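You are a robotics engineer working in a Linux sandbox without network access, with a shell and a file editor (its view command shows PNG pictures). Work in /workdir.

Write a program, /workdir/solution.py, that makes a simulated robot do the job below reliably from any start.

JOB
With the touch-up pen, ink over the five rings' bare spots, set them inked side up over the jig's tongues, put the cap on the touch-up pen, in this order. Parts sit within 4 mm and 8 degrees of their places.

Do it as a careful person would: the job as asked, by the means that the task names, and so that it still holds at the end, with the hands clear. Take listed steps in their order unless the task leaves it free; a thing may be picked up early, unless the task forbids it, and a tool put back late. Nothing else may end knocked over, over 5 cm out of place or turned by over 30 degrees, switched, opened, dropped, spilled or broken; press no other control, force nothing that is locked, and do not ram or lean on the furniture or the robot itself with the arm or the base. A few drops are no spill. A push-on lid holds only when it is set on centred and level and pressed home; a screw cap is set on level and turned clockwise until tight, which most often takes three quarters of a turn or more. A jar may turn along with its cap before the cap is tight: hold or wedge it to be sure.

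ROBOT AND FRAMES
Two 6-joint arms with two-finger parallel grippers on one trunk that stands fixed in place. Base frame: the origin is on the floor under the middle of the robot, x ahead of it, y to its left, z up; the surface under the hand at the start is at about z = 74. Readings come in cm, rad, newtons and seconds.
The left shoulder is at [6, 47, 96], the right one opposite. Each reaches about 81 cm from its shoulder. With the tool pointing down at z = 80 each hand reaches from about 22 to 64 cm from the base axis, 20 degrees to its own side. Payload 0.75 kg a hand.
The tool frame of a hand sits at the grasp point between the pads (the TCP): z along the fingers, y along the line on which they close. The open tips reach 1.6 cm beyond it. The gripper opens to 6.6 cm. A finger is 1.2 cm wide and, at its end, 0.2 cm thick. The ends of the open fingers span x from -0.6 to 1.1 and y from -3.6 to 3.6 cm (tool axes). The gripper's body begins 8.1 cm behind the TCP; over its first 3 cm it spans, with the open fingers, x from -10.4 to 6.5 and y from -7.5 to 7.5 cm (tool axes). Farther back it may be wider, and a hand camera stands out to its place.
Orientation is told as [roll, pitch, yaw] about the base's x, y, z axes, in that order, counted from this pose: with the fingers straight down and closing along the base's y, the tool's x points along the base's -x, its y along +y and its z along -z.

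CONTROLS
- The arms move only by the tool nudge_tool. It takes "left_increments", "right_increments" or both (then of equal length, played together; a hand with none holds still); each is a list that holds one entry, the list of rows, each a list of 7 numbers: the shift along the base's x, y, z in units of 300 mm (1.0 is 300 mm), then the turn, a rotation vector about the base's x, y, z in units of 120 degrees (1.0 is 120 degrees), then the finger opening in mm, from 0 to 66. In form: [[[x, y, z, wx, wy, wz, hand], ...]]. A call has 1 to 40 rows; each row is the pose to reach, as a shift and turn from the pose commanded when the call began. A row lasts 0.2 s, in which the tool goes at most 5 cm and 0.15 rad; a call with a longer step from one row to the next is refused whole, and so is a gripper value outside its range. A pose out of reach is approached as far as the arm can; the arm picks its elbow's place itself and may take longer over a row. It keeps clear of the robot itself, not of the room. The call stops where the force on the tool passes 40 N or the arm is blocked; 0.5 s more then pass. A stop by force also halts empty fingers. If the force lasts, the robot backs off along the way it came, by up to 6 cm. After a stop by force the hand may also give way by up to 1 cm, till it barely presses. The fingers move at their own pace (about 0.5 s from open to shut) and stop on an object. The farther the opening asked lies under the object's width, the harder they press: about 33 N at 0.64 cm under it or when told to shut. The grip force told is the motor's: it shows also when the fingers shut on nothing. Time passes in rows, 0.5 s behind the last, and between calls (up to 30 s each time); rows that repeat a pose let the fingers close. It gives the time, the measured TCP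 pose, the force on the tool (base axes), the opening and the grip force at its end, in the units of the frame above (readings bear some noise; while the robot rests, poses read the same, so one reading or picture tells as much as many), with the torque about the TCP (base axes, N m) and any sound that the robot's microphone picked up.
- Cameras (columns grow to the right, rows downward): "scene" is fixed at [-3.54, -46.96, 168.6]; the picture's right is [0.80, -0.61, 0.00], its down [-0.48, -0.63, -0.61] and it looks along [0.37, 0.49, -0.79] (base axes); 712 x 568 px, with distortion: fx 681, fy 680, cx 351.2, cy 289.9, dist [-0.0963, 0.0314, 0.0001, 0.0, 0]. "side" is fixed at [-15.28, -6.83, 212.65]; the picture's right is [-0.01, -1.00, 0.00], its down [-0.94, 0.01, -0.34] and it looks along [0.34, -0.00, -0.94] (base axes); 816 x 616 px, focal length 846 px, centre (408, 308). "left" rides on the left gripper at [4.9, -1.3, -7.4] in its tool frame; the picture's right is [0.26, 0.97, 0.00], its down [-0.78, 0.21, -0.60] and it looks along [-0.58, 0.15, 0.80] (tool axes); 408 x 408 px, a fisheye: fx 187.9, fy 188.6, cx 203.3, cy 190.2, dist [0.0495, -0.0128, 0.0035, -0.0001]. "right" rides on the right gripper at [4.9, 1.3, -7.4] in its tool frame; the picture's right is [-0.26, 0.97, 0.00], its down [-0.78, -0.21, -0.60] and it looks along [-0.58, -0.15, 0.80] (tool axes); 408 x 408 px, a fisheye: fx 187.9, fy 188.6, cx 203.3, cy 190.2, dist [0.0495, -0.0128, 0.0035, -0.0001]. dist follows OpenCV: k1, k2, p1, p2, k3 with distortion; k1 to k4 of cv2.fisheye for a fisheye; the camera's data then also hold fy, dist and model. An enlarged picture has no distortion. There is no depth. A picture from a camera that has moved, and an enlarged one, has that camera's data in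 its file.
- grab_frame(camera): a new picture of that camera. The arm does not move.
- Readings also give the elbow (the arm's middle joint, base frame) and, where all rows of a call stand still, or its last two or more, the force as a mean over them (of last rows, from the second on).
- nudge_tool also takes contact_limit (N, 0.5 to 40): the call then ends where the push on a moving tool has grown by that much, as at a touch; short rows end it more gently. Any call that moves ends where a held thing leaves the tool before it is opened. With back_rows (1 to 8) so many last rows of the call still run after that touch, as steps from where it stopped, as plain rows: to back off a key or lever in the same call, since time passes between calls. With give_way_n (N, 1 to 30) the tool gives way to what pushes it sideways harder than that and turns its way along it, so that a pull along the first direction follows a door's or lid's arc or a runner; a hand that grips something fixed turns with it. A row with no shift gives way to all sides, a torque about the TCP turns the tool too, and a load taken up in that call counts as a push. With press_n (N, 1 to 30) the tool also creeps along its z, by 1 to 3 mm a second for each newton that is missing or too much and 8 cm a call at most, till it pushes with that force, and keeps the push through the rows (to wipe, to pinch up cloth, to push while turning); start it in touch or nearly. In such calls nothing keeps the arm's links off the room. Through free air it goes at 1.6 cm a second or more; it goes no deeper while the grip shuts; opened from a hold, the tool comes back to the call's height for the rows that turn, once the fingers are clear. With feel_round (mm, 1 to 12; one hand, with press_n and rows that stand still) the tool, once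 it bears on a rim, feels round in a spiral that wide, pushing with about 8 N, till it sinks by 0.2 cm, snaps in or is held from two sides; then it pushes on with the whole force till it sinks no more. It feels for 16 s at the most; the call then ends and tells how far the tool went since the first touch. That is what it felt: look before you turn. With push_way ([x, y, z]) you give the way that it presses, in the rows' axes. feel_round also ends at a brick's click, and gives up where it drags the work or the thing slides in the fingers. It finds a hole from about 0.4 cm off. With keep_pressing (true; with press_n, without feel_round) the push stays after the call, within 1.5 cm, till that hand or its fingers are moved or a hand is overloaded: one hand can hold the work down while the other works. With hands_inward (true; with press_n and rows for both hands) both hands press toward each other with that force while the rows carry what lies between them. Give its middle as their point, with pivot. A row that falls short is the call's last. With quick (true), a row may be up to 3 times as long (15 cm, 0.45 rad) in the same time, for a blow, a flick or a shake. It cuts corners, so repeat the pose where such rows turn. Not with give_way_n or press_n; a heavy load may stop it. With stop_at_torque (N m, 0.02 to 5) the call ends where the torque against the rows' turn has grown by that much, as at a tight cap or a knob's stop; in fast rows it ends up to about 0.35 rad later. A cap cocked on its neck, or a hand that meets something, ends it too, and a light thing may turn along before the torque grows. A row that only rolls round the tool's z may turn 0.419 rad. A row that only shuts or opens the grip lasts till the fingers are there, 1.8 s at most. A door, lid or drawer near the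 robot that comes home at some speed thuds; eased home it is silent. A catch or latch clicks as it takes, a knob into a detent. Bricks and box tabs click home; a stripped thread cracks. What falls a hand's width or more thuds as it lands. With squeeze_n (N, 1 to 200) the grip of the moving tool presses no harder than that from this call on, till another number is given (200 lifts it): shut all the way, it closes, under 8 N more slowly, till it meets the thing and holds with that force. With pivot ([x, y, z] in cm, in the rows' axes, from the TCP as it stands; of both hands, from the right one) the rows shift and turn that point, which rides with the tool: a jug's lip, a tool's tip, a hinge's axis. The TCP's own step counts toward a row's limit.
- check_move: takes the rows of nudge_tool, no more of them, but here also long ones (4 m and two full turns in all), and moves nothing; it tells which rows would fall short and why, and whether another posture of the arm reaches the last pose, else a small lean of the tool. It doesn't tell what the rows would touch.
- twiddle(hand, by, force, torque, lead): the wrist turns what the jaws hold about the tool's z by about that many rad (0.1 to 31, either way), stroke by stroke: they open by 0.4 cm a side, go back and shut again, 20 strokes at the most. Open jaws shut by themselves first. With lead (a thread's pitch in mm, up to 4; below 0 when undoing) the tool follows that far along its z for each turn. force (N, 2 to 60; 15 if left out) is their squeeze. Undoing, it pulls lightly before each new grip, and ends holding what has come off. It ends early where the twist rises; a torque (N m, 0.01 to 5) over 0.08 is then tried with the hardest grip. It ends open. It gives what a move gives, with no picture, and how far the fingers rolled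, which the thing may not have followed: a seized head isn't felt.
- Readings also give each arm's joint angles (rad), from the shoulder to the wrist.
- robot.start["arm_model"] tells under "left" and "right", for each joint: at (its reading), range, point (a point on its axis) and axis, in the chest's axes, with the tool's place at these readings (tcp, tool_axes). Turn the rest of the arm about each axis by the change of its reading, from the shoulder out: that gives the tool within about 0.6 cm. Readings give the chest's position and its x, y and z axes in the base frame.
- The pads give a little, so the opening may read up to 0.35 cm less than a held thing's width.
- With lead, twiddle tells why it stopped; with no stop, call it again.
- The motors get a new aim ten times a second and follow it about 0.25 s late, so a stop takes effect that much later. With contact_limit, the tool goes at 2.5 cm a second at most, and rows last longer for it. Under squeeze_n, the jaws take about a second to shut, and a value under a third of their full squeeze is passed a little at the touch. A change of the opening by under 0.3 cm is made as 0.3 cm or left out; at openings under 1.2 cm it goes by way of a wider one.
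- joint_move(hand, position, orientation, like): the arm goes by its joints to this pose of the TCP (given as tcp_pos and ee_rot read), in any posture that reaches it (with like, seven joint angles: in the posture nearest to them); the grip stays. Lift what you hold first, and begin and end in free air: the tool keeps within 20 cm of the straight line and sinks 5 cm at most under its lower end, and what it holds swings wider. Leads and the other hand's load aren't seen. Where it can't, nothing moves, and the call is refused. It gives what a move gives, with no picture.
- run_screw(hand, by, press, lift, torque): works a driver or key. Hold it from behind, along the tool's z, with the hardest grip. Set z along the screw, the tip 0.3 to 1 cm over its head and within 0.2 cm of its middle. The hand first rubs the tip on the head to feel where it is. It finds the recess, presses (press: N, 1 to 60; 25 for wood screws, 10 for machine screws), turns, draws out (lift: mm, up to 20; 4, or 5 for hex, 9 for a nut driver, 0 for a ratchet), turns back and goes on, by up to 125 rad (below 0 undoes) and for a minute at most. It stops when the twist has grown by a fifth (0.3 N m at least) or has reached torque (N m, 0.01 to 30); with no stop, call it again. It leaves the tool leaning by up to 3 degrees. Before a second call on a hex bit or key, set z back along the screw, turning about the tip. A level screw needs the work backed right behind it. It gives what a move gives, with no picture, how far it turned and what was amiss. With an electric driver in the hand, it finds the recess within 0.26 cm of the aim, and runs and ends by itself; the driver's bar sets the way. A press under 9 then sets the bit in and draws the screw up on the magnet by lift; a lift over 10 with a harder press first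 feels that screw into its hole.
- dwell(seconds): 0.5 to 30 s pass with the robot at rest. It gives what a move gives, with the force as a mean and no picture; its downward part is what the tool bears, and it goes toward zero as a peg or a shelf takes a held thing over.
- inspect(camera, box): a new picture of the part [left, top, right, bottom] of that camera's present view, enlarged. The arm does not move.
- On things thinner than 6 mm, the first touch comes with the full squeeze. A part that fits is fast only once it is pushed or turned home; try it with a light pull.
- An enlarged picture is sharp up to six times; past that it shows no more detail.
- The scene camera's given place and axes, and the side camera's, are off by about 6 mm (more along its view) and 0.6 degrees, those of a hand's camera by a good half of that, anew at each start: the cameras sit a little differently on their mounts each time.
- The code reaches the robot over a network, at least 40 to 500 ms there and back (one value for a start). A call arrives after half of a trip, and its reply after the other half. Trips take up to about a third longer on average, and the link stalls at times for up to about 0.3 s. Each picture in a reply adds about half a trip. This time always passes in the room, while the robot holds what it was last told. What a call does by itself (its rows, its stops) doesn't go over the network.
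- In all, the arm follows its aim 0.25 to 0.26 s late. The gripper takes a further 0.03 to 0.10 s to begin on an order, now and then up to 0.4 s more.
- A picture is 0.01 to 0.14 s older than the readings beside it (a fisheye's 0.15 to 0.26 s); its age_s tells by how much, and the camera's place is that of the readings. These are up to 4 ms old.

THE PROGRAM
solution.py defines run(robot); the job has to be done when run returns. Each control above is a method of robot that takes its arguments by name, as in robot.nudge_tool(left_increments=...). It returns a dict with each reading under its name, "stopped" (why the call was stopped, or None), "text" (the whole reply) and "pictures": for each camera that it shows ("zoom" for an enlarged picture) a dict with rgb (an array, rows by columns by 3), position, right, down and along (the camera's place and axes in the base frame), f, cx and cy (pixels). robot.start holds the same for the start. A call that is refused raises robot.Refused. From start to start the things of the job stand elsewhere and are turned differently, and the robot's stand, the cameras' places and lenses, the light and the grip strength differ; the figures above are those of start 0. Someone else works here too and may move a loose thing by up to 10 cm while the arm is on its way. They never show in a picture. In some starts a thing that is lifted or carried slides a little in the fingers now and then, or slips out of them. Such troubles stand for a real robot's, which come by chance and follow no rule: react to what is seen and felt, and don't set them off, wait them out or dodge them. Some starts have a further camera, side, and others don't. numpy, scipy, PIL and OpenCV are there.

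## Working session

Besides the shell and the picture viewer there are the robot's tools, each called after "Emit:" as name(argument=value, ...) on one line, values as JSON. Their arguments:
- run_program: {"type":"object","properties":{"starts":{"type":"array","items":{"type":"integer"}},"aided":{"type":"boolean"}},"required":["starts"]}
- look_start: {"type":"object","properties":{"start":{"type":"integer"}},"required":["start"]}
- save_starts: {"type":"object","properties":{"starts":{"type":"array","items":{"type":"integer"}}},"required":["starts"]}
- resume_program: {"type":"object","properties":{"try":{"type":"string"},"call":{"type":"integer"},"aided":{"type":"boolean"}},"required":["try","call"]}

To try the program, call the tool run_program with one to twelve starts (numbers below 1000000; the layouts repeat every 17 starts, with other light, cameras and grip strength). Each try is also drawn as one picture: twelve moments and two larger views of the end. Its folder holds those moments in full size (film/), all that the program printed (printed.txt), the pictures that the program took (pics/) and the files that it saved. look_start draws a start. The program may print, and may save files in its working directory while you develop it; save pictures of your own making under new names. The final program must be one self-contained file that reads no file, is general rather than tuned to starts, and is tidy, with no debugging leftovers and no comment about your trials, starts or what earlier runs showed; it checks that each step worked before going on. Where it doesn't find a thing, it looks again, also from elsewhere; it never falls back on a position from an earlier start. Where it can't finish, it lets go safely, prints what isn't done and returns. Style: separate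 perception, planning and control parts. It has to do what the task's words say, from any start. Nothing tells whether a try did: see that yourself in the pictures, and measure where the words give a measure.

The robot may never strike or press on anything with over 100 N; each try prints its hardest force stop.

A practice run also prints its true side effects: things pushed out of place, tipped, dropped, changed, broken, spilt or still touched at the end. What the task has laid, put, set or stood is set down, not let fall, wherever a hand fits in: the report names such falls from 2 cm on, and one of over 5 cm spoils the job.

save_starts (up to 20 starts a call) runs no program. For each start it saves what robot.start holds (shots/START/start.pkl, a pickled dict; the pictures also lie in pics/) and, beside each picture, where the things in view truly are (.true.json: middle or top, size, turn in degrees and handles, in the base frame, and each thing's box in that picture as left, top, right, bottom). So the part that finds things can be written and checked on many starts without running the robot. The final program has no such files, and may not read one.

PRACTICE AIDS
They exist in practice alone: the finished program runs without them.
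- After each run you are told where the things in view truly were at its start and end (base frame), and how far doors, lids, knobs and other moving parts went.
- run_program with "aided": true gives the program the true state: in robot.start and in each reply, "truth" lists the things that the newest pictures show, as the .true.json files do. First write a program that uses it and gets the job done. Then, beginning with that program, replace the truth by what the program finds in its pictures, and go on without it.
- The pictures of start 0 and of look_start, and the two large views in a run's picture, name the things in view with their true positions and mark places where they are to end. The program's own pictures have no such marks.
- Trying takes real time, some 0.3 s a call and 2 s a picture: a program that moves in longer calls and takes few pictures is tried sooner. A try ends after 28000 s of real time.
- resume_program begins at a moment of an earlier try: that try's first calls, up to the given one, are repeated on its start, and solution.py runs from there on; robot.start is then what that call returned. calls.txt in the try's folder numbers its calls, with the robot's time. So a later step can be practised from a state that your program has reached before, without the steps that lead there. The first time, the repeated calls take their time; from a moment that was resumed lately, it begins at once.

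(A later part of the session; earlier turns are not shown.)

Emit:
run_program(starts=[2001,2002,2003,2004,2005,2006,2007,2008,2009,2010], aided=false)

```text
start 2001: the program ran to its end; ended at 836 s after 705 calls; force stops 0; side effects: none; picture: runs/066_start2001/film.png
truly, at the start (base frame, cm): touch-up pen middle [32.3, -20.3, 81.7], turned -63.0 degrees; drying jig middle [48.4, 14.0, 75.5], turned -90.0 degrees; coated ring middle [34.5, 24.2, 74.2], turned -153.0 degrees; coated ring middle [38.9, 5.1, 74.2], turned 80.0 degrees; coated ring middle [25.0, 19.1, 74.2], turned 94.0 degrees; coated ring middle [31.2, 2.7, 74.2], turned -28.0 degrees; coated ring middle [56.7, -11.5, 74.2], turned -53.0 degrees; pen holder middle [30.9, -17.3, 77.3], turned -63.0 degrees; pen cap middle [29.6, -14.7, 76.5], turned -63.0 degrees; ring bundle middle [44.6, -54.0, 76.1], turned -75.0 degrees; lot basket middle [74.6, -28.0, 77.5], turned -86.0 degrees
truly, at the end (base frame, cm): touch-up pen middle [32.4, -19.8, 82.6], turned -61.0 degrees; drying jig middle [48.4, 14.0, 75.5], turned -90.0 degrees; coated ring middle [48.7, 29.1, 76.0], turned -90.0 degrees; coated ring middle [48.7, 21.5, 76.0], turned -90.0 degrees; coated ring middle [48.7, 14.0, 76.0], turned -90.0 degrees; coated ring middle [48.7, 6.4, 76.0], turned -90.0 degrees; coated ring middle [48.6, -1.2, 76.0], turned -90.0 degrees; ring bundle middle [44.6, -54.0, 76.1], turned -75.0 degrees; tray left inner wall middle [42.6, -66.7, 74.1], turned to 0.0 degrees (shut 90.0, open 0.0); tray left front ear middle [33.5, -72.2, 74.1], turned to 0.0 degrees (shut 90.0, open 0.0); tray left wall top middle [42.6, -69.5, 74.1], turned to 0.0 degrees (shut 90.0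, open 0.0); tray left outer wall middle [42.6, -72.3, 74.1], turned to 0.0 degrees (shut 90.0, open 0.0); pen cap middle [32.4, -19.8, 76.6], turned -62.0 degrees; tray left back ear middle [51.6, -72.2, 74.1], turned to 0.0 degrees (shut 90.0, open 0.0); pen holder middle [30.9, -17.1, 77.3], turned -63.0 degrees
truly, parts that move: tray left inner wall turns from 90 (shut) to 0 (open) degrees: 0 at the start, 0 to 0 on the way, 0 at the end; tray left front ear turns from 90 (shut) to 0 (open) degrees: 0 at the start, 0 to 0 on the way, 0 at the end; tray left wall top turns from 90 (shut) to 0 (open) degrees: 0 at the start, 0 to 0 on the way, 0 at the end; tray left outer wall turns from 90 (shut) to 0 (open) degrees: 0 at the start, 0 to 0 on the way, 0 at the end; tray left back ear turns from 90 (shut) to 0 (open) degrees: 0 at the start, 0 to 0 on the way, 0 at the end; tray front wall turns from 90 (shut) to 0 (open) degrees: 0 at the start, 0 to 0 on the way, 0 at the end
Done.

start 2002: the program ran to its end; ended at 865 s after 773 calls; force stops 0; side effects: none; picture: runs/066_start2002/film.png
truly, at the start (base frame, cm): touch-up pen middle [49.4, -8.2, 81.7], turned -73.0 degrees; drying jig middle [53.4, 24.0, 75.5], turned -90.0 degrees; coated ring middle [44.0, 36.9, 74.2], turned 70.0 degrees; coated ring middle [42.5, 8.8, 74.2], turned -10.0 degrees; coated ring middle [45.6, 16.4, 74.2], turned -68.0 degrees; coated ring middle [33.1, 15.0, 74.2], turned 106.0 degrees; coated ring middle [33.9, 1.4, 74.2], turned -49.0 degrees; pen holder middle [48.6, -5.0, 77.3], turned -73.0 degrees; pen cap middle [47.7, -2.2, 76.5], turned -73.0 degrees
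truly, at the end (base frame, cm): touch-up pen middle [49.2, -8.1, 81.7], turned -82.0 degrees; drying jig middle [53.4, 24.0, 75.5], turned -90.0 degrees; coated ring middle [53.7, 39.1, 76.0], turned -90.0 degrees; coated ring middle [53.7, 31.5, 76.0], turned -90.0 degrees; coated ring middle [53.6, 24.0, 76.0], turned -90.0 degrees; coated ring middle [53.6, 16.4, 76.0], turned -90.0 degrees; coated ring middle [53.7, 8.7, 76.0], turned -90.0 degrees; tray left front ear middle [38.5, -62.2, 74.1], turned to 0.0 degrees (shut 90.0, open 0.0); ring bundle middle [49.6, -44.0, 76.1], turned -75.0 degrees; tray left inner wall middle [47.6, -56.7, 74.1], turned to 0.0 degrees (shut 90.0, open 0.0); tray left wall top middle [47.6, -59.5, 74.1], turned to 0.0 degrees (shut 90.0, open 0.0); tray left outer wall middle [47.6, -62.3, 74.1], turned to 0.0 degrees (shut 90.0, open 0.0); tray front wall middle [38.4, -75.0, 74.1], turned to 0.0 degrees (shut 90.0, open 0.0); tray left back ear middle [56.6, -62.2, 74.1], turned to 0.0 degrees (shut 90.0, open 0.0); tray middle [47.6, -75.0, 74.1], turned -90.0 degrees
truly, parts that move: tray left front ear turns from 90 (shut) to 0 (open) degrees: 0 at the start, 0 to 0 on the way, 0 at the end; tray left inner wall turns from 90 (shut) to 0 (open) degrees: 0 at the start, 0 to 0 on the way, 0 at the end; tray left wall top turns from 90 (shut) to 0 (open) degrees: 0 at the start, 0 to 0 on the way, 0 at the end; tray left outer wall turns from 90 (shut) to 0 (open) degrees: 0 at the start, 0 to 0 on the way, 0 at the end; tray front wall turns from 90 (shut) to 0 (open) degrees: 0 at the start, 0 to 0 on the way, 0 at the end; tray left back ear turns from 90 (shut) to 0 (open) degrees: 0 at the start, 0 to 0 on the way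, 0 at the end
Trying again: the pen holder is out of reach.
Trying again: the pen holder is out of reach.
Trying again: the pen holder is out of reach.
Trying again: the pen holder is out of reach.
Trying again: the pen holder is out of reach.
Trying again: the pen holder is out of reach.
Trying again: the pen holder is out of reach.
Trying again: the pen holder is out of reach.
Trying again: the pen holder is out of reach.
Trying again: the pen holder is out of reach.
Trying again: the pen holder is out of reach.
Trying again: the pen holder is out of reach.
Trying again: the pen holder is out of reach.
Not done: the pen not capped.

start 2003: the program ran to its end; ended at 966 s after 900 calls; force stops 0; side effects: none; picture: runs/066_start2003/film.png
truly, at the start (base frame, cm): touch-up pen middle [38.0, -17.9, 81.7], turned -108.0 degrees; drying jig middle [53.4, 14.0, 75.5], turned -90.0 degrees; coated ring middle [34.5, 7.0, 74.2], turned 133.0 degrees; coated ring middle [44.3, 48.8, 74.2], turned -6.0 degrees; coated ring middle [44.3, 13.6, 74.2], turned 138.0 degrees; coated ring middle [41.8, -1.2, 74.2], turned 14.0 degrees; coated ring middle [41.3, -28.3, 74.2], turned -47.0 degrees; pen holder middle [39.1, -14.8, 77.3], turned -108.0 degrees; pen cap middle [40.0, -12.1, 76.5], turned -108.0 degrees
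truly, at the end (base frame, cm): touch-up pen middle [38.0, -17.9, 82.6], turned -109.0 degrees; drying jig middle [53.4, 14.0, 75.5], turned -90.0 degrees; coated ring middle [53.7, 29.1, 76.0], turned -90.0 degrees; coated ring middle [53.7, 21.6, 76.0], turned -90.0 degrees; coated ring middle [53.7, 14.0, 76.0], turned -90.0 degrees; coated ring middle [53.6, 6.4, 76.0], turned -90.0 degrees; coated ring middle [53.6, -1.2, 76.0], turned -90.0 degrees; ring bundle middle [49.6, -54.0, 76.1], turned -75.0 degrees; tray left front ear middle [38.5, -72.2, 74.1], turned to 0.0 degrees (shut 90.0, open 0.0); tray left inner wall middle [47.6, -66.7, 74.1], turned to 0.0 degrees (shut 90.0, open 0.0); tray left wall top middle [47.6, -69.5, 74.1], turned to 0.0 degrees (shut 90.0, open 0.0); tray left outer wall middle [47.6, -72.3, 74.1], turned to 0.0 degrees (shut 90.0, open 0.0); raw slider middle [38.9, 84.5, 76.5], turned -90.0 degrees; pen cap middle [38.0, -17.9, 76.6], turned -110.0 degrees
truly, parts that move: tray left front ear turns from 90 (shut) to 0 (open) degrees: 0 at the start, 0 to 0 on the way, 0 at the end; tray left inner wall turns from 90 (shut) to 0 (open) degrees: 0 at the start, 0 to 0 on the way, 0 at the end; tray left wall top turns from 90 (shut) to 0 (open) degrees: 0 at the start, 0 to 0 on the way, 0 at the end; tray left outer wall turns from 90 (shut) to 0 (open) degrees: 0 at the start, 0 to 0 on the way, 0 at the end
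Done.

start 2004: the program ran to its end; ended at 937 s after 798 calls; force stops 0; side effects: none; picture: runs/066_start2004/film.png
truly, at the start (base frame, cm): touch-up pen middle [37.7, -33.6, 81.7], turned -90.0 degrees; drying jig middle [53.3, -1.0, 75.5], turned -90.0 degrees; coated ring middle [39.9, 5.7, 74.2], turned 176.0 degrees; coated ring middle [32.0, 1.2, 74.2], turned -149.0 degrees; coated ring middle [57.8, 24.5, 74.2], turned -65.0 degrees; coated ring middle [44.0, -4.6, 74.2], turned -92.0 degrees; coated ring middle [42.1, -17.2, 74.2], turned -169.0 degrees; pen cap middle [37.8, -27.5, 76.5], turned -90.0 degrees; pen holder middle [37.8, -30.3, 77.3], turned -90.0 degrees
truly, at the end (base frame, cm): touch-up pen middle [37.9, -33.5, 82.6], turned -93.0 degrees; drying jig middle [53.3, -1.0, 75.5], turned -90.0 degrees; coated ring middle [53.6, 14.2, 76.0], turned -91.0 degrees; coated ring middle [53.6, 6.5, 76.0], turned -90.0 degrees; coated ring middle [53.6, -1.0, 76.0], turned -90.0 degrees; coated ring middle [53.6, -8.7, 76.0], turned -90.0 degrees; coated ring middle [53.6, -16.2, 76.0], turned -90.0 degrees; pen cap middle [37.9, -33.5, 76.6], turned -93.0 degrees; raw slider middle [38.9, 69.5, 76.5], turned -90.0 degrees; pen holder middle [37.8, -30.4, 77.3], turned -90.0 degrees; raw rectangle ring middle [43.2, 69.5, 76.5], turned -90.0 degrees; raw d-ring middle [47.5, 69.5, 76.6], turned -90.0 degrees; ring bundle middle [49.6, -69.0, 76.1], turned -75.0 degrees; casting holder middle [49.6, 69.5, 74.8], turned -90.0 degrees; raw rectangle ring middle [51.8, 69.5, 76.5], turned -90.0 degrees; raw slider middle [56.1, 69.5, 76.5], turned -90.0 degrees
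Trying again: a ring did not go down over its tongue.
Done.

start 2005: the program ran to its end; ended at 1053 s after 918 calls; force stops 0; side effects: none; picture: runs/066_start2005/film.png
truly, at the start (base frame, cm): touch-up pen middle [48.2, -31.7, 81.7], turned -67.0 degrees; drying jig middle [53.3, -1.0, 75.5], turned -90.0 degrees; coated ring middle [45.9, 29.0, 74.2], turned -78.0 degrees; coated ring middle [33.0, -15.5, 74.2], turned 16.0 degrees; coated ring middle [38.0, -3.4, 74.2], turned 112.0 degrees; coated ring middle [40.7, 13.3, 74.2], turned 111.0 degrees; coated ring middle [37.2, -36.7, 74.2], turned -99.0 degrees; pen holder middle [47.0, -28.7, 77.3], turned -67.0 degrees; pen cap middle [45.9, -26.0, 76.5], turned -67.0 degrees; ring bundle middle [49.6, -69.0, 76.1], turned -75.0 degrees; drying leaflet middle [76.5, -6.9, 87.3], turned -83.0 degrees; lot basket middle [79.6, -43.0, 77.5], turned -86.0 degrees
truly, at the end (base frame, cm): touch-up pen middle [48.0, -31.6, 82.6], turned -74.0 degrees; drying jig middle [53.3, -1.0, 75.5], turned -90.0 degrees; coated ring middle [53.7, 14.2, 76.0], turned -90.0 degrees; coated ring middle [53.7, 6.5, 76.0], turned -91.0 degrees; coated ring middle [53.6, -1.0, 76.0], turned -89.0 degrees; coated ring middle [53.7, -8.6, 76.0], turned -90.0 degrees; coated ring middle [53.7, -16.2, 76.0], turned -90.0 degrees; raw slider middle [38.9, 69.5, 76.5], turned -90.0 degrees; raw rectangle ring middle [43.2, 69.5, 76.5], turned -90.0 degrees; raw d-ring middle [47.5, 69.5, 76.6], turned -90.0 degrees; ring bundle middle [49.6, -69.0, 76.1], turned -75.0 degrees; pen cap middle [48.1, -31.6, 76.7], turned -69.0 degrees; pen holder middle [46.8, -28.6, 77.3], turned -67.0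 degrees; casting holder middle [49.6, 69.5, 74.8], turned -90.0 degrees; raw rectangle ring middle [51.8, 69.5, 76.5], turned -90.0 degrees; raw slider middle [56.1, 69.5, 76.5], turned -90.0 degrees
Trying again: a ring is not where it was.
Done.

start 2006: the program ran to its end; ended at 1094 s after 834 calls; force stops 0; side effects: none; picture: runs/066_start2006/film.png
truly, at the start (base frame, cm): touch-up pen middle [40.3, -33.3, 81.7], turned -101.0 degrees; drying jig middle [43.4, 4.0, 75.5], turned -90.0 degrees; coated ring middle [32.3, 22.8, 74.2], turned -115.0 degrees; coated ring middle [33.3, -17.9, 74.2], turned -4.0 degrees; coated ring middle [33.6, 5.6, 74.2], turned 152.0 degrees; coated ring middle [26.1, -3.2, 74.2], turned -51.0 degrees; coated ring middle [26.0, -19.6, 74.2], turned -13.0 degrees; pen holder middle [41.1, -30.1, 77.3], turned -101.0 degrees; pen cap middle [41.6, -27.2, 76.5], turned -101.0 degrees; ring bundle middle [39.7, -64.0, 76.1], turned -75.0 degrees; lot basket middle [69.6, -38.0, 77.5], turned -86.0 degrees; drying leaflet middle [65.4, 16.4, 87.3], turned -97.0 degrees
truly, at the end (base frame, cm): touch-up pen middle [40.4, -33.2, 82.6], turned -104.0 degrees; drying jig middle [43.4, 4.0, 75.5], turned -90.0 degrees; coated ring middle [43.6, 19.2, 76.0], turned -90.0 degrees; coated ring middle [43.7, 11.7, 76.0], turned -91.0 degrees; coated ring middle [43.6, 4.0, 76.0], turned -90.0 degrees; coated ring middle [43.7, -3.6, 76.0], turned -90.0 degrees; coated ring middle [43.7, -11.1, 76.0], turned -90.0 degrees; ring bundle middle [39.7, -64.0, 76.1], turned -75.0 degrees; pen cap middle [40.4, -33.2, 76.6], turned -106.0 degrees; pen holder middle [41.1, -30.2, 77.3], turned -103.0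 degrees; casting holder middle [39.6, 74.5, 74.8], turned -90.0 degrees; tray left inner wall middle [37.6, -76.7, 74.1], turned to 0.0 degrees (shut 90.0, open 0.0); tray left wall top middle [37.6, -79.5, 74.1], turned to 0.0 degrees (shut 90.0, open 0.0); tray left front ear middle [28.5, -82.2, 74.1], turned to 0.0 degrees (shut 90.0, open 0.0); tray left outer wall middle [37.6, -82.3, 74.1], turned to 0.0 degrees (shut 90.0, open 0.0)
truly, parts that move: tray left inner wall turns from 90 (shut) to 0 (open) degrees: 0 at the start, 0 to 0 on the way, 0 at the end; tray left wall top turns from 90 (shut) to 0 (open) degrees: 0 at the start, 0 to 0 on the way, 0 at the end; tray left front ear turns from 90 (shut) to 0 (open) degrees: 0 at the start, 0 to 0 on the way, 0 at the end; tray left outer wall turns from 90 (shut) to 0 (open) degrees: 0 at the start, 0 to 0 on the way, 0 at the end
Trying again: a ring did not go down over its tongue.
Done.

start 2007: the program ran to its end; ended at 1141 s after 832 calls; force stops 0; side effects: none; picture: runs/066_start2007/film.png
truly, at the start (base frame, cm): touch-up pen middle [30.6, -14.6, 81.7], turned -74.0 degrees; drying jig middle [48.4, 19.0, 75.5], turned -90.0 degrees; coated ring middle [30.6, 39.1, 74.2], turned -63.0 degrees; coated ring middle [41.0, 45.7, 74.2], turned 62.0 degrees; coated ring middle [38.5, 22.6, 74.2], turned -70.0 degrees; coated ring middle [27.0, 9.7, 74.2], turned 57.0 degrees; coated ring middle [41.7, 4.4, 74.2], turned 115.0 degrees; pen cap middle [29.0, -8.6, 76.5], turned -74.0 degrees; pen holder middle [29.8, -11.4, 77.3], turned -74.0 degrees; drying leaflet middle [72.6, 32.9, 87.3], turned -87.0 degrees
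truly, at the end (base frame, cm): touch-up pen middle [30.6, -14.2, 82.6], turned -78.0 degrees; drying jig middle [48.4, 19.0, 75.5], turned -90.0 degrees; coated ring middle [48.6, 34.2, 76.0], turned -91.0 degrees; coated ring middle [48.7, 26.6, 76.0], turned -90.0 degrees; coated ring middle [48.7, 19.0, 76.0], turned -90.0 degrees; coated ring middle [48.6, 11.4, 76.0], turned -90.0 degrees; coated ring middle [48.6, 3.8, 76.0], turned -90.0 degrees; ring bundle middle [44.7, -49.0, 76.1], turned -75.0 degrees; tray left front ear middle [33.5, -67.2, 74.1], turned to 0.0 degrees (shut 90.0, open 0.0); tray left inner wall middle [42.6, -61.7, 74.1], turned to 0.0 degrees (shut 90.0, open 0.0); tray left wall top middle [42.6, -64.5, 74.1], turned to 0.0 degrees (shut 90.0, open 0.0); tray left outer wall middle [42.6, -67.3, 74.1], turned to 0.0 degrees (shut 90.0, open 0.0); tray front wall middle [33.4, -80.0, 74.1], turned to 0.0 degrees (shut 90.0, open 0.0); tray left back ear middle [51.7, -67.2, 74.1], turned to 0.0 degrees (shut 90.0, open 0.0); tray middle [42.6, -80.0, 74.1], turned -90.0 degrees
truly, parts that move: tray left front ear turns from 90 (shut) to 0 (open) degrees: 0 at the start, 0 to 0 on the way, 0 at the end; tray left inner wall turns from 90 (shut) to 0 (open) degrees: 0 at the start, 0 to 0 on the way, 0 at the end; tray left wall top turns from 90 (shut) to 0 (open) degrees: 0 at the start, 0 to 0 on the way, 0 at the end; tray left outer wall turns from 90 (shut) to 0 (open) degrees: 0 at the start, 0 to 0 on the way, 0 at the end; tray left back ear turns from 90 (shut) to 0 (open) degrees: 0 at the start, 0 to 0 on the way, 0 at the end; tray front wall turns from 90 (shut) to 0 (open) degrees: 0 at the start, 0 to 0 on the way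, 0 at the end
Done.

start 2008: the program ran to its end; ended at 1203 s after 933 calls; force stops 0; side effects: none; picture: runs/066_start2008/film.png
truly, at the start (base frame, cm): touch-up pen middle [46.7, -18.8, 81.7], turned -72.0 degrees; drying jig middle [48.4, 14.0, 75.5], turned -90.0 degrees; coated ring middle [40.5, 16.0, 74.2], turned 164.0 degrees; coated ring middle [38.7, 2.5, 74.2], turned -115.0 degrees; coated ring middle [31.6, -15.1, 74.2], turned 29.0 degrees; coated ring middle [30.7, 24.1, 74.2], turned -61.0 degrees; coated ring middle [27.2, -4.2, 74.2], turned -124.0 degrees; pen cap middle [44.9, -12.8, 76.5], turned -72.0 degrees; pen holder middle [45.8, -15.6, 77.3], turned -72.0 degrees
truly, at the end (base frame, cm): touch-up pen middle [46.5, -18.7, 82.6], turned -68.0 degrees; drying jig middle [48.4, 14.0, 75.5], turned -90.0 degrees; coated ring middle [48.7, 29.1, 76.0], turned -90.0 degrees; coated ring middle [48.7, 21.5, 76.0], turned -90.0 degrees; coated ring middle [48.7, 13.9, 76.0], turned -90.0 degrees; coated ring middle [48.6, 6.4, 76.0], turned -90.0 degrees; coated ring middle [48.6, -1.2, 76.0], turned -89.0 degrees; ring bundle middle [44.6, -54.0, 76.1], turned -75.0 degrees; tray left inner wall middle [42.6, -66.7, 74.1], turned to 0.0 degrees (shut 90.0, open 0.0); tray left front ear middle [33.5, -72.2, 74.1], turned to 0.0 degrees (shut 90.0, open 0.0); tray left outer wall middle [42.6, -72.3, 74.1], turned to 0.0 degrees (shut 90.0, open 0.0); tray left back ear middle [51.6, -72.2, 74.1], turned to 0.0 degrees (shut 90.0, open 0.0)
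truly, parts that move: tray left inner wall turns from 90 (shut) to 0 (open) degrees: 0 at the start, 0 to 0 on the way, 0 at the end; tray left front ear turns from 90 (shut) to 0 (open) degrees: 0 at the start, 0 to 0 on the way, 0 at the end; tray left wall top turns from 90 (shut) to 0 (open) degrees: 0 at the start, 0 to 0 on the way, 0 at the end; tray left outer wall turns from 90 (shut) to 0 (open) degrees: 0 at the start, 0 to 0 on the way, 0 at the end; tray left back ear turns from 90 (shut) to 0 (open) degrees: 0 at the start, 0 to 0 on the way, 0 at the end; tray front wall turns from 90 (shut) to 0 (open) degrees: 0 at the start, 0 to 0 on the way, 0 at the end
Done.

start 2009: the program ran to its end; ended at 1275 s after 893 calls; force stops 0; side effects: none; picture: runs/066_start2009/film.png
truly, at the start (base frame, cm): touch-up pen middle [47.0, -24.5, 81.7], turned -71.0 degrees; drying jig middle [58.4, 9.0, 75.5], turned -90.0 degrees; coated ring middle [37.8, 25.2, 74.2], turned -122.0 degrees; coated ring middle [42.5, 38.6, 74.2], turned -178.0 degrees; coated ring middle [40.8, 8.9, 74.2], turned 122.0 degrees; coated ring middle [46.3, 19.4, 74.2], turned -150.0 degrees; coated ring middle [37.3, -11.0, 74.2], turned 162.0 degrees; pen cap middle [45.1, -18.6, 76.5], turned -71.0 degrees; pen holder middle [46.1, -21.3, 77.3], turned -71.0 degrees
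truly, at the end (base frame, cm): touch-up pen middle [47.2, -24.2, 82.6], turned -70.0 degrees; drying jig middle [58.4, 9.0, 75.5], turned -90.0 degrees; coated ring middle [58.7, 24.2, 76.0], turned -90.0 degrees; coated ring middle [58.6, 16.6, 76.0], turned -90.0 degrees; coated ring middle [58.6, 8.9, 76.0], turned -90.0 degrees; coated ring middle [58.7, 1.4, 76.0], turned -91.0 degrees; coated ring middle [58.6, -6.2, 76.0], turned -90.0 degrees; ring bundle middle [54.6, -59.0, 76.1], turned -75.0 degrees; raw slider middle [43.9, 79.5, 76.5], turned -90.0 degrees; pen cap middle [47.2, -24.2, 76.6], turned -73.0 degrees; tray left inner wall middle [52.6, -71.7, 74.1], turned to 0.0 degrees (shut 90.0, open 0.0); raw rectangle ring middle [48.2, 79.5, 76.5], turned -90.0 degrees; pen holder middle [46.2, -21.3, 77.3], turned -71.0 degrees; tray left wall top middle [52.6, -74.5, 74.1], turned to 0.0 degrees (shut 90.0, open 0.0)
truly, parts that move: tray left front ear turns from 90 (shut) to 0 (open) degrees: 0 at the start, 0 to 0 on the way, 0 at the end; tray left inner wall turns from 90 (shut) to 0 (open) degrees: 0 at the start, 0 to 0 on the way, 0 at the end; tray left wall top turns from 90 (shut) to 0 (open) degrees: 0 at the start, 0 to 0 on the way, 0 at the end
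Trying again: a ring did not go down over its tongue.
Done.

start 2010: the program ran to its end; ended at 932 s after 843 calls; force stops 0; side effects: none; picture: runs/066_start2010/film.png
truly, at the start (base frame, cm): touch-up pen middle [47.7, -18.0, 81.7], turned -88.0 degrees; drying jig middle [58.4, 9.0, 75.5], turned -90.0 degrees; coated ring middle [39.8, 23.6, 74.2], turned -165.0 degrees; coated ring middle [43.2, 32.1, 74.2], turned -41.0 degrees; coated ring middle [62.2, -17.6, 74.2], turned 123.0 degrees; coated ring middle [48.5, 21.0, 74.2], turned 46.0 degrees; coated ring middle [37.6, -26.3, 74.2], turned -109.0 degrees; pen holder middle [47.7, -14.7, 77.3], turned -88.0 degrees; pen cap middle [47.6, -11.8, 76.5], turned -88.0 degrees
truly, at the end (base frame, cm): touch-up pen middle [48.0, -18.0, 82.6], turned -90.0 degrees; drying jig middle [58.4, 9.0, 75.5], turned -90.0 degrees; coated ring middle [58.7, 24.1, 76.0], turned -90.0 degrees; coated ring middle [58.6, 16.6, 76.0], turned -90.0 degrees; coated ring middle [58.7, 9.0, 76.0], turned -90.0 degrees; coated ring middle [58.6, 1.4, 76.0], turned -90.0 degrees; coated ring middle [58.6, -6.3, 76.0], turned -90.0 degrees; ring bundle middle [54.6, -59.0, 76.1], turned -75.0 degrees; tray left front ear middle [43.5, -77.2, 74.1], turned to 0.0 degrees (shut 90.0, open 0.0); tray left inner wall middle [52.6, -71.7, 74.1], turned to 0.0 degrees (shut 90.0, open 0.0)
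truly, parts that move: tray left front ear turns from 90 (shut) to 0 (open) degrees: 0 at the start, 0 to 0 on the way, 0 at the end; tray left inner wall turns from 90 (shut) to 0 (open) degrees: 0 at the start, 0 to 0 on the way, 0 at the end; tray left wall top turns from 90 (shut) to 0 (open) degrees: 0 at the start, 0 to 0 on the way, 0 at the end
Done.
```

```bash
cd /workdir; sed -n 1,400p src/c_planning.py
```

```text
from b_perception import *  # DEV


# ======================================================================================
# Planning
# ======================================================================================

HEADINGS = np.radians(np.arange(-180, 180, 12))
JIG_PARTS = ("jig", "row", "tongue")
SEAT_LEANS = (0, 3, 6, 9, 12)
# The cost of laying a thing down and taking it anew.
DETOUR = 4.0
INK_LEAN, PEN_SLIDE = np.radians(30), 8.4
PEN_GRIP = Pen.in_fingers(INK_LEAN, PEN_SLIDE)


@dataclass(eq=False)
class Part:
    """What is known of one ring. It counts as inked or seated when a later look has confirmed the first.

    A perched ring lies neither on the table nor on its seat; an awkward one is out of the pen's reach.
    One that has tumbled may lie with either face up.
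    """
    pose: np.ndarray
    spot: np.ndarray = None
    tongue: int = None
    lost: bool = False
    perched: bool = False
    staged: bool = False
    awkward: bool = False
    tumbled: bool = False
    upside_down: bool = False
    clean_looks: int = 0
    seated_looks: int = 0
    pokes: int = 0
    turns: int = 0
    troubles: int = 0
    failed_grips: list = field(default_factory=list)

    @property
    def inked(self):
        return self.clean_looks >= 2

    @property
    def seated(self):
        return self.seated_looks >= 2

    def found_as(self, part):
        """Take over what a new look shows; bare metal where the spot was has to be inked again."""
        self.pose, self.perched, self.failed_grips = part.pose, part.perched, []
        self.lost, self.staged, self.seated_looks = False, False, 0
        if part.spot is not None and (self.spot is None or np.linalg.norm(part.spot - self.spot) < 0.5):
            self.spot, self.clean_looks = part.spot, 0


@dataclass(eq=False)
class Room:
    """What is known of the things on the table.

    A pen that stands in the holder has a foot, its nib's place in the holder's frame; one that
    lies on the table has a place.
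    """
    jig: np.ndarray = None
    holder: np.ndarray = None
    pen_foot: np.ndarray = field(default_factory=Holder.HOLE.copy)
    pen_place: np.ndarray = None
    rings: list = field(default_factory=list)

    # The table's front edge and left end, in the frame of the jig that is screwed onto it.
    FRONT_EDGE, LEFT_END = -28.6, 50.0

    def seat(self, tongue):
        return self.jig @ pose(Jig.TONGUES[tongue] + Jig.REST * UP)

    def tongues_in(self, ring):
        """The hull of the tongue, if any, that stands in the hole of a ring with this pose."""
        seats = map(self.seat, range(len(Jig.TONGUES)))
        return [apply(seat, Jig.TONGUE) for seat in seats if distance(seat, ring) < 1]

    def on_jig(self, place):
        return (np.abs(apply(inverse(self.jig), place[:3, 3])[:2]) < Jig.HALF).all()

    def open_table(self, place):
        """Whether a loose thing can lie there, and not just seem to in a picture of what stands behind."""
        x, y, _ = apply(inverse(self.jig), place[:3, 3])
        depth = 18 if abs(y) > Jig.HALF[1] else 9
        return not self.on_jig(place) and -56 < y < self.LEFT_END and self.FRONT_EDGE < x < depth

    def boxes(self):
        """Obstacles as (name, frame, low corner, high corner)."""
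        base = np.eye(4)
        boxes = [("table", base, (0, -200, 0), (200, 200, TABLE)),
                 ("platform", base, (-30, -66, 0), (17.5, 66, 84))]
        if self.holder is None:
            boxes.append(("unseen", base, (0, -200, 0), (200, 200, TABLE + Pen.LENGTH + 2)))
        else:
            boxes += [("holder", self.holder, *block) for block in Holder.BLOCKS]
            boxes.append(("holder", self.holder, Holder.SOCKET - (1, 1, 0), Holder.SOCKET + (1, 1, 4.2)))
            if self.pen_foot is not None:
                boxes.append(("pen", self.holder, self.pen_foot - (1.4, 1.4, 0), self.pen_foot + (1.4, 1.4, 14.5)))
        if self.pen_place is not None:
            boxes.append(("pen", self.pen_place, (-0.9, -0.9, 0), (0.9, 0.9, Pen.LENGTH)))
        if self.jig is None:
            return boxes + [("behind", base, (56, -200, 0), (200, 200, 102))]
        row = np.array([1.0, Jig.TONGUES[0, 1] + Jig.SHOULDER[1], Jig.TOP[2]])
        boxes += [("jig", self.jig, (*-Jig.HALF, 0), (*Jig.HALF, Jig.HEIGHT)),
                  ("row", self.jig, row * (-1, -1, 0), row),
                  *[("tongue", self.jig, foot - size * (1, 1, 0), foot + size)
                    for foot in Jig.TONGUES for size in (Jig.POSTS, np.maximum(Jig.SHOULDER, Jig.TOP))],
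                  ("behind", self.jig @ pose((5.5, 0, 0), rot_y(0.34)), (0, -26, 0), (20, 35, 29)),
                  ("behind", self.jig, (14, -200, 0), (200, 200, 9)),
                  ("behind", self.jig, (-60, self.LEFT_END + 4, 0), (200, 200, 18)),
                  ("drop", self.jig, (-200, -200, -200), (self.FRONT_EDGE, 200, 200))]
        return boxes + [(ring, ring.pose, Ring.CORNERS[0], Ring.CORNERS[-1]) for ring in self.rings]


def body_points():
    """Points on the surfaces of the gripper's rail, slides, core and two camera brackets."""
    points = []
    for low, high in (((-2.4, -7.6, -11.2), (2.4, 7.6, -7.6)), ((-2.4, -6.4, -7.6), (3.2, 6.4, -6.2)),
                      ((-4.0, -3.8, -20.0), (4.0, 3.8, -8.0)), ((-11.3, -2.5, -15.0), (-4.0, 2.5, -8.4)),
                      ((4.0, -2.8, -10.0), (6.5, 2.8, -7.0))):
        lines = [np.linspace(a, b, int((b - a) / 2.6) + 2) for a, b in zip(low, high)]
        grid = np.stack(np.meshgrid(*lines, indexing="ij"), -1)
        shell = np.ones(grid.shape[:3], bool)
        shell[1:-1, 1:-1, 1:-1] = False
        points.append(grid[shell])
    return np.concatenate(points)


def finger_points(opening):
    slices = np.stack([finger_corners(opening, side).reshape(3, 4, 3) for side in (-1, 1)], 1)
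    return np.concatenate([np.linspace(slices[0], slices[1], 6), slices[2:]]).reshape(-1, 3)


def ring_points(grip):
    return apply(grip, [(x, y, 0) for x in (-1.6, 0.15, 1.9) for y in (-2.7, -0.9, 0.9, 2.7)])


def pen_points(grip):
    return apply(grip, [(x, y, z) for x, y in box_corners((-0.5, -0.5), (0.5, 0.5)) for z in range(-1, 15, 2)])


def pen_pose(point, grip, heading, lean=0.0):
    """The tool pose that has the nib's end at a point and the pen leaning so far from upright."""
    axes = tool_axes(heading, Pen.lean(grip) + lean)
    return pose(point - axes @ grip[:3, 3], axes)


def lying_grip(lean, slide):
    """A grip on a pen that lies on the table, with the fingertips just down on the table."""
    tips = [(x, 0, Fingers.REACH) for x in (Fingers.BACK, Fingers.FRONT)]
    return Pen.in_fingers(lean, slide, apply(inverse(Pen.in_fingers(lean, slide)), tips)[:, 0].max() - Pen.RADIUS)


def ring_grip(quarter, degrees, at):
    """A ring's pose in the tool frame when fingers, slanted toward a quarter, bite at a point of it."""
    axes = tool_axes(quarter * np.pi / 2, np.radians(degrees))
    bite = Fingers.TIPS + (np.clip(degrees / 20, -1, 1) * 0.45, 0, 0)
    lowest = min((axes @ (x, 0, Fingers.REACH))[2] for x in (Fingers.BACK, Fingers.FRONT))
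    return inverse(pose(np.r_[at - (axes @ bite)[:2], -lowest], axes))


def standing(place, grip, lean):
    """The pose of a held ring that stands on the end away from the hand, about to tip over onto a place."""
    away = unit(grip[2, :3] * (1, 1, 0))
    foot = pose(-Ring.CORNERS[-1, 1] * away)
    tipped = pose(axes=turn((np.pi / 2 + lean) * np.cross(UP, away)))
    return place @ foot @ tipped @ foot @ pose(-Ring.THICK / 2 * UP)


def ring_grips():
    """Ways to hold a ring, as (cost, the ring's pose in the tool frame, the opening to come in with).

    A ring's ends taper. Fingertips that slant up toward its long bar take it where it is widest,
    since their very edges would squeeze it out.
    """
    grips = []
    for quarter, degrees in itertools.product(range(4), (-12, 0, 15, 28, 38, 47)):
        at, cost = (0.165, 0) if quarter % 2 else (0.1, 0.3)
        if quarter % 2 == 0 and (1 - quarter) * degrees < 0:
            at, cost = min(Ring.THICK / 2 / np.tan(np.radians(abs(degrees))), 0.8) - 1.2, 0.8
        cost += ((degrees - 5) / 32)**2
        grips.append((cost, ring_grip(quarter, degrees, (at, 0)), 52.0 if quarter % 2 else 66.0))
    return grips


class Planner:
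    """Chooses tool poses and ways between them for one arm."""

    BODY = body_points()
    GRIPS = ring_grips()
    # Steep grips near an end, from which a ring can be swung past upright.
    TURNING_GRIPS = ((ring_grip(1, 50, (0.14, -1.2)), 52.0), (ring_grip(3, 50, (0.14, 1.2)), 52.0))

    def __init__(self, room, model):
        self.room, self.model = room, model

    def strain(self, tool):
        """How awkward a pose is for the arm; infinite if it can't be held safely."""
        q = self.model.solve(tool)
        if q is None:
            return np.inf
        low, high = self.model.chain.limits.T
        at_limit = np.any((q < low + 0.04) | (q > high - (0.04, 0.015, 0.04, 0.04, 0.04, 0.04)))
        if at_limit or q[2] < 0.42 or q[4] < 0.25 or abs(q[3]) > 1.9:
            return np.inf
        terms = np.array([max(q[1] - high[1] + 0.16, 0) / 0.08, max(0.85 - q[2], q[2] - 2.3, 0) / 0.3,
                          q[3] / 2, max(0.6 - q[4], 0) / 0.25, q[5] / 3])
        return terms @ terms

    def gauge(self, opening, load=None, touching=()):
        """A function that tells each obstacle's spare distance from the arm at given angles.

        Fingers and load may touch what is named in touching. Only the load has to keep from the
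        drop before the table. The robot's own platform counts where the motors read it, since
        the robot keeps clear of it by their readings.
        """
        boxes = [box for box in self.room.boxes() if not (box[0] == "pen" and "pen" in touching)]
        names = [box[0] for box in boxes]
        frames, low, high = (np.array([box[k] for box in boxes], float) for k in (1, 2, 3))
        load = np.zeros((0, 3)) if load is None else load
        fine = np.r_[load, finger_points(opening / 10)]
        hand = np.r_[fine, self.BODY]
        pads = np.tile(np.r_[[0.25] * len(fine), [0.9] * len(self.BODY), [5.0] * 9], (len(boxes), 1))
        pads[[name in touching for name in names], :len(fine)] = -np.inf
        pads[[name == "drop" for name in names], len(load):] = -np.inf
        platform = names.index("platform")

        def spare(q):
            elbow, wrist, tool = self.model.chain.links(q + self.model.values[:6])
            frames[platform] = pose(self.model.values[6:9], rot_z(self.model.values[0]))
            points = np.r_[apply(tool, hand), np.linspace(elbow, wrist, 9)] + self.model.values[6:9]
            local = (points - frames[:, None, :3, 3]) @ frames[:, :3, :3]
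            out = np.maximum(low[:, None] - local, local - high[:, None])
            return (np.linalg.norm(np.maximum(out, 0), axis=2) + np.minimum(out.max(2), 0) - pads).min(1)

        return spare, np.array([name == "behind" for name in names])

    def crowding(self, tool, gauge):
        """Cost of being near things; what stands behind the jig is only roughly known."""
        spare, rough = gauge
        room = spare(self.model.solve(tool))
        if room[~rough].min() < 0:
            return np.inf
        return 0.6 * np.maximum(1.2 - room[~rough], 0).max() + 0.8 * np.maximum(1 - room[rough], 0).max()

    def choose(self, options, opening, load=None, touching=()):
        """Of the options (cost, tool poses that must all be possible), the best and its whole cost."""
        gauge = self.gauge(opening, load, touching)
        rough = [cost + max(self.strain(tool) for tool in tools) for cost, tools in options]
        best, choice = np.inf, None
        for k in np.argsort(rough):
            if rough[k] >= best:
                break
            cost = rough[k] + max(self.crowding(tool, gauge) for tool in options[k][1])
            if cost < best:
                best, choice = cost, options[k][1]
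        return best, choice

    def lifted(self, tool, height):
        """Joint angles for the tool at no less than a height, drawn in if the reach asks for it."""
        inward = unit((self.model.chain.shoulder - tool[:3, 3]) * (1, 1, 0))
        for step in range(8):
            q = self.model.solve(shifted(raised(tool, max(height - tool[2, 3], 0)), step * inward))
            if q is not None and q[2] > 0.4 and abs(q[3]) < 2.0:
                return q
        return None

    def headroom(self, tool, load):
        """How far the tool has to rise for its fingers and load to be over what stands near."""
        room, top = self.room, Jig.TOP[2]
        if room.holder is None or room.pen_foot is not None and distance(tool, room.holder @ pose(room.pen_foot)) < 5:
            top = Pen.LENGTH + 2
        elif distance(tool, room.holder) < 9:
            top = Holder.HIGH
        lowest = apply(tool, finger_points(6.6) if load is None else np.r_[finger_points(6.6), load])[:, 2].min()
        return max(TABLE + top + 1 - lowest, 0)

    def route(self, start, goal, opening, load=None):
        """Joint waypoints to the goal: the lowest way that keeps clear, or else the clearest."""
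        spare, _ = self.gauge(opening, load)
        needed = np.minimum(np.minimum(spare(start), spare(goal)) - 0.3, 2.2)
        tools = [self.model.tool(q) for q in (start, goal)]
        top = max(tool[2, 3] for tool in tools)
        ways = [[goal]]
        for height in top + np.array([0, 3, 6, 10, 15, 20, 26]):
            ends = [self.lifted(tool, height) for tool in tools]
            if height < 115 and all(q is not None for q in ends):
                middle = self.model.tool(np.mean(ends, axis=0))
                inward = unit((self.model.chain.shoulder - middle[:3, 3]) * (1, 1, 0))
                bend = self.lifted(shifted(middle, 8 * inward), height)
                ways += [[*ends, goal]] + ([] if bend is None else [[ends[0], bend, ends[1], goal]])
        best, choice = -np.inf, None
        for way in ways:
            samples = [q for a, b in zip([start] + way, way)
                       for q in np.linspace(a, b, int(np.abs((b - a) * LEVERS).max() / 1.5) + 2)]
            margin = min((spare(q) - needed).min() for q in samples)
            if margin >= 0:
                return way
            if margin > best:
                best, choice = margin, way
        return choice if best > -1.5 else None

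    def overlook(self, target, heading, tilt, back, height):
        """The possible tool pose nearest to one whose camera stands so far back and above a target."""
        axes = tool_axes(heading, tilt)
        eye = target + rot_z(heading) @ (-back, 0, height)
        inward = unit((self.model.chain.shoulder - eye) * (1, 1, 0))
        tool = pose(eye - axes @ self.model.mount[:3, 3], axes)
        options = [(0.3 * abs(step) + 0.3 * rise, [shifted(tool, step * inward + rise * UP)])
                   for step in np.arange(-4, 22, 2) for rise in (0, 3, 6, 10)]
        _, tools = self.choose(options, 66.0)
        return tools and tools[0]

    def viewpoint(self, target, away, opening, load=None, slant=0.0, facing=None):
        """Cost and tool pose for looking at a point from about that far, that slant from above and that heading."""
        ahead = -0.1 if load is None else 0.2
        options = []
        for yaw, tilt, far in itertools.product(HEADINGS, np.radians([0, 15, 30, 45]), away * np.array([1, 1.3, 1.7])):
            axes = tool_axes(yaw, tilt)
            local = self.model.mount[:3, 3] + far * np.array([np.sin(ahead), 0, np.cos(ahead)])
            cost = ((tilt - ahead - slant) / 0.5)**2 + 2 * (far / away - 1)
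            cost += 0 if facing is None else (wrap(yaw - facing) / 0.7)**2
            options.append((cost, [pose(target - axes @ local, axes)]))
        cost, tools = self.choose(options, opening, load)
        return cost, tools and tools[0]

    def nib_on(self, ring, grip):
        """Cost and tool pose that stand the pen, held with this grip, on a ring's place."""
        options = []
        for yaw, lean in itertools.product(HEADINGS, np.radians([0, 4])):
            tool = pen_pose(ring[:3, 3] + Ring.THICK * UP, grip, yaw, lean)
            options.append(((lean / 0.06)**2, [tool, raised(tool, 3.0), shifted(tool, rot_z(yaw) @ (2.5, 0, 2))]))
        cost, tools = self.choose(options, 12.0, pen_points(grip), ("table", *self.room.rings))
        return cost, tools and tools[0]

    def inking_cost(self, ring, roughly=False):
        """Cost of inking a ring at a place, even if the pen sits a little otherwise in the fingers."""
        if roughly:
            return max(np.linalg.norm((ring[:3, 3] - self.model.chain.shoulder)[:2]) - 56, 0) / 2
        grips = [Pen.in_fingers(INK_LEAN + side * 0.06, PEN_SLIDE - side * 0.4) for side in (-1, 1)]
        return max(self.nib_on(ring, grip)[0] for grip in grips)

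    def pen_heading(self, grip, feet, liked=None):
        """Cost and heading, from the holder's, with which the pen can go in and out at these feet."""
        options, holder = [], self.room.holder
        for yaw in HEADINGS if liked is None else liked + HEADINGS:
            tools = [pen_pose(apply(holder, foot), grip, yaw_of(holder) + yaw) for foot in feet]
            cost = 0 if liked is None else (wrap(yaw - liked) / 0.2)**2
            options.append((cost, tools + [raised(tool, 8.5) for tool in tools] + [tools[0] @ pose((0, 0, -8))]))
        cost, tools = self.choose(options, 44.0, None, ("pen",))
        return cost, tools and wrap(np.arctan2(-tools[0][0, 1], tools[0][1, 1]) - yaw_of(holder))

    def pen_at(self, place, grip, held=False):
        """Cost of having a lying pen at a place with this grip; a held one has to fit there, too."""
        tool, load = place @ inverse(grip), pen_points(grip) if held else None
        return self.choose([(0, [tool, raised(tool, 3.0)])], 30.0, load, ("table", "pen"))[0]

    def ring_at(self, place, grip, opening, touching, leans=(0,)):
        """Cost and tool pose that have a ring, held with this grip, at a place."""
        options = []
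        axis = unit(np.cross(UP, self.model.chain.shoulder - place[:3, 3]))
        for lean in np.radians(leans):
            tool = nudged(place, np.r_[0, 0, 0, lean * axis]) @ inverse(grip)
            options.append(((lean / 0.08)**2, [tool, raised(tool, 3.0)]))
        cost, tools = self.choose(options, opening, None, touching)
        return cost, tools and tools[0]

    def ring_costs(self, place, touching, leans=(0,)):
        """The cost of each grip on a ring at a place; the fingers should close along a level line."""
        return np.array([cost / 2 + ((place @ inverse(grip))[2, 1] / 0.3)**2
                         + self.ring_at(place, grip, opening, touching, leans)[0]
                         for cost, grip, opening in self.GRIPS])

    def taking_costs(self, ring):
        """The cost of each grip for taking a ring up; one that has failed on it costs more."""
        shunned = 2.0 * np.bincount(np.array(ring.failed_grips, int), minlength=len(self.GRIPS))
        if ring.perched:
            return shunned + self.ring_costs(raised(ring.pose, 0.6), ("row", ring))
        return shunned + self.ring_costs(ring.pose, ("table", ring))

    def turning_costs(self, place, ring, roughly=False):
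        """The cost of each turning grip on a ring at a place."""
        if roughly:
            return [self.strain(place @ inverse(grip)) for grip, _ in self.TURNING_GRIPS]
        return [self.ring_at(place, grip, opening, ("table", ring))[0] for grip, opening in self.TURNING_GRIPS]

    def toppling(self, ring, grip):
        """Cost and pose of a ring, held with this grip, from which it tips over onto the open table."""
        options = []
        for (cost, place), degrees in itertools.product(free_places(self.room, ring), (12, 7)):
            tool = standing(place, grip, np.radians(degrees)) @ inverse(grip)
            options.append((cost + (12 - degrees) + distance(place, ring.pose) / 60, [tool, raised(tool, 3.5)]))
        cost, tools = self.choose(options, 48.0, None, ("table", ring))
        return cost, tools and tools[0] @ grip

    def tips_on(self, point, pull):
        """Cost and tool pose that have the shut fingertips on a point beside a tongue, with room for a pull."""
        options = []
```

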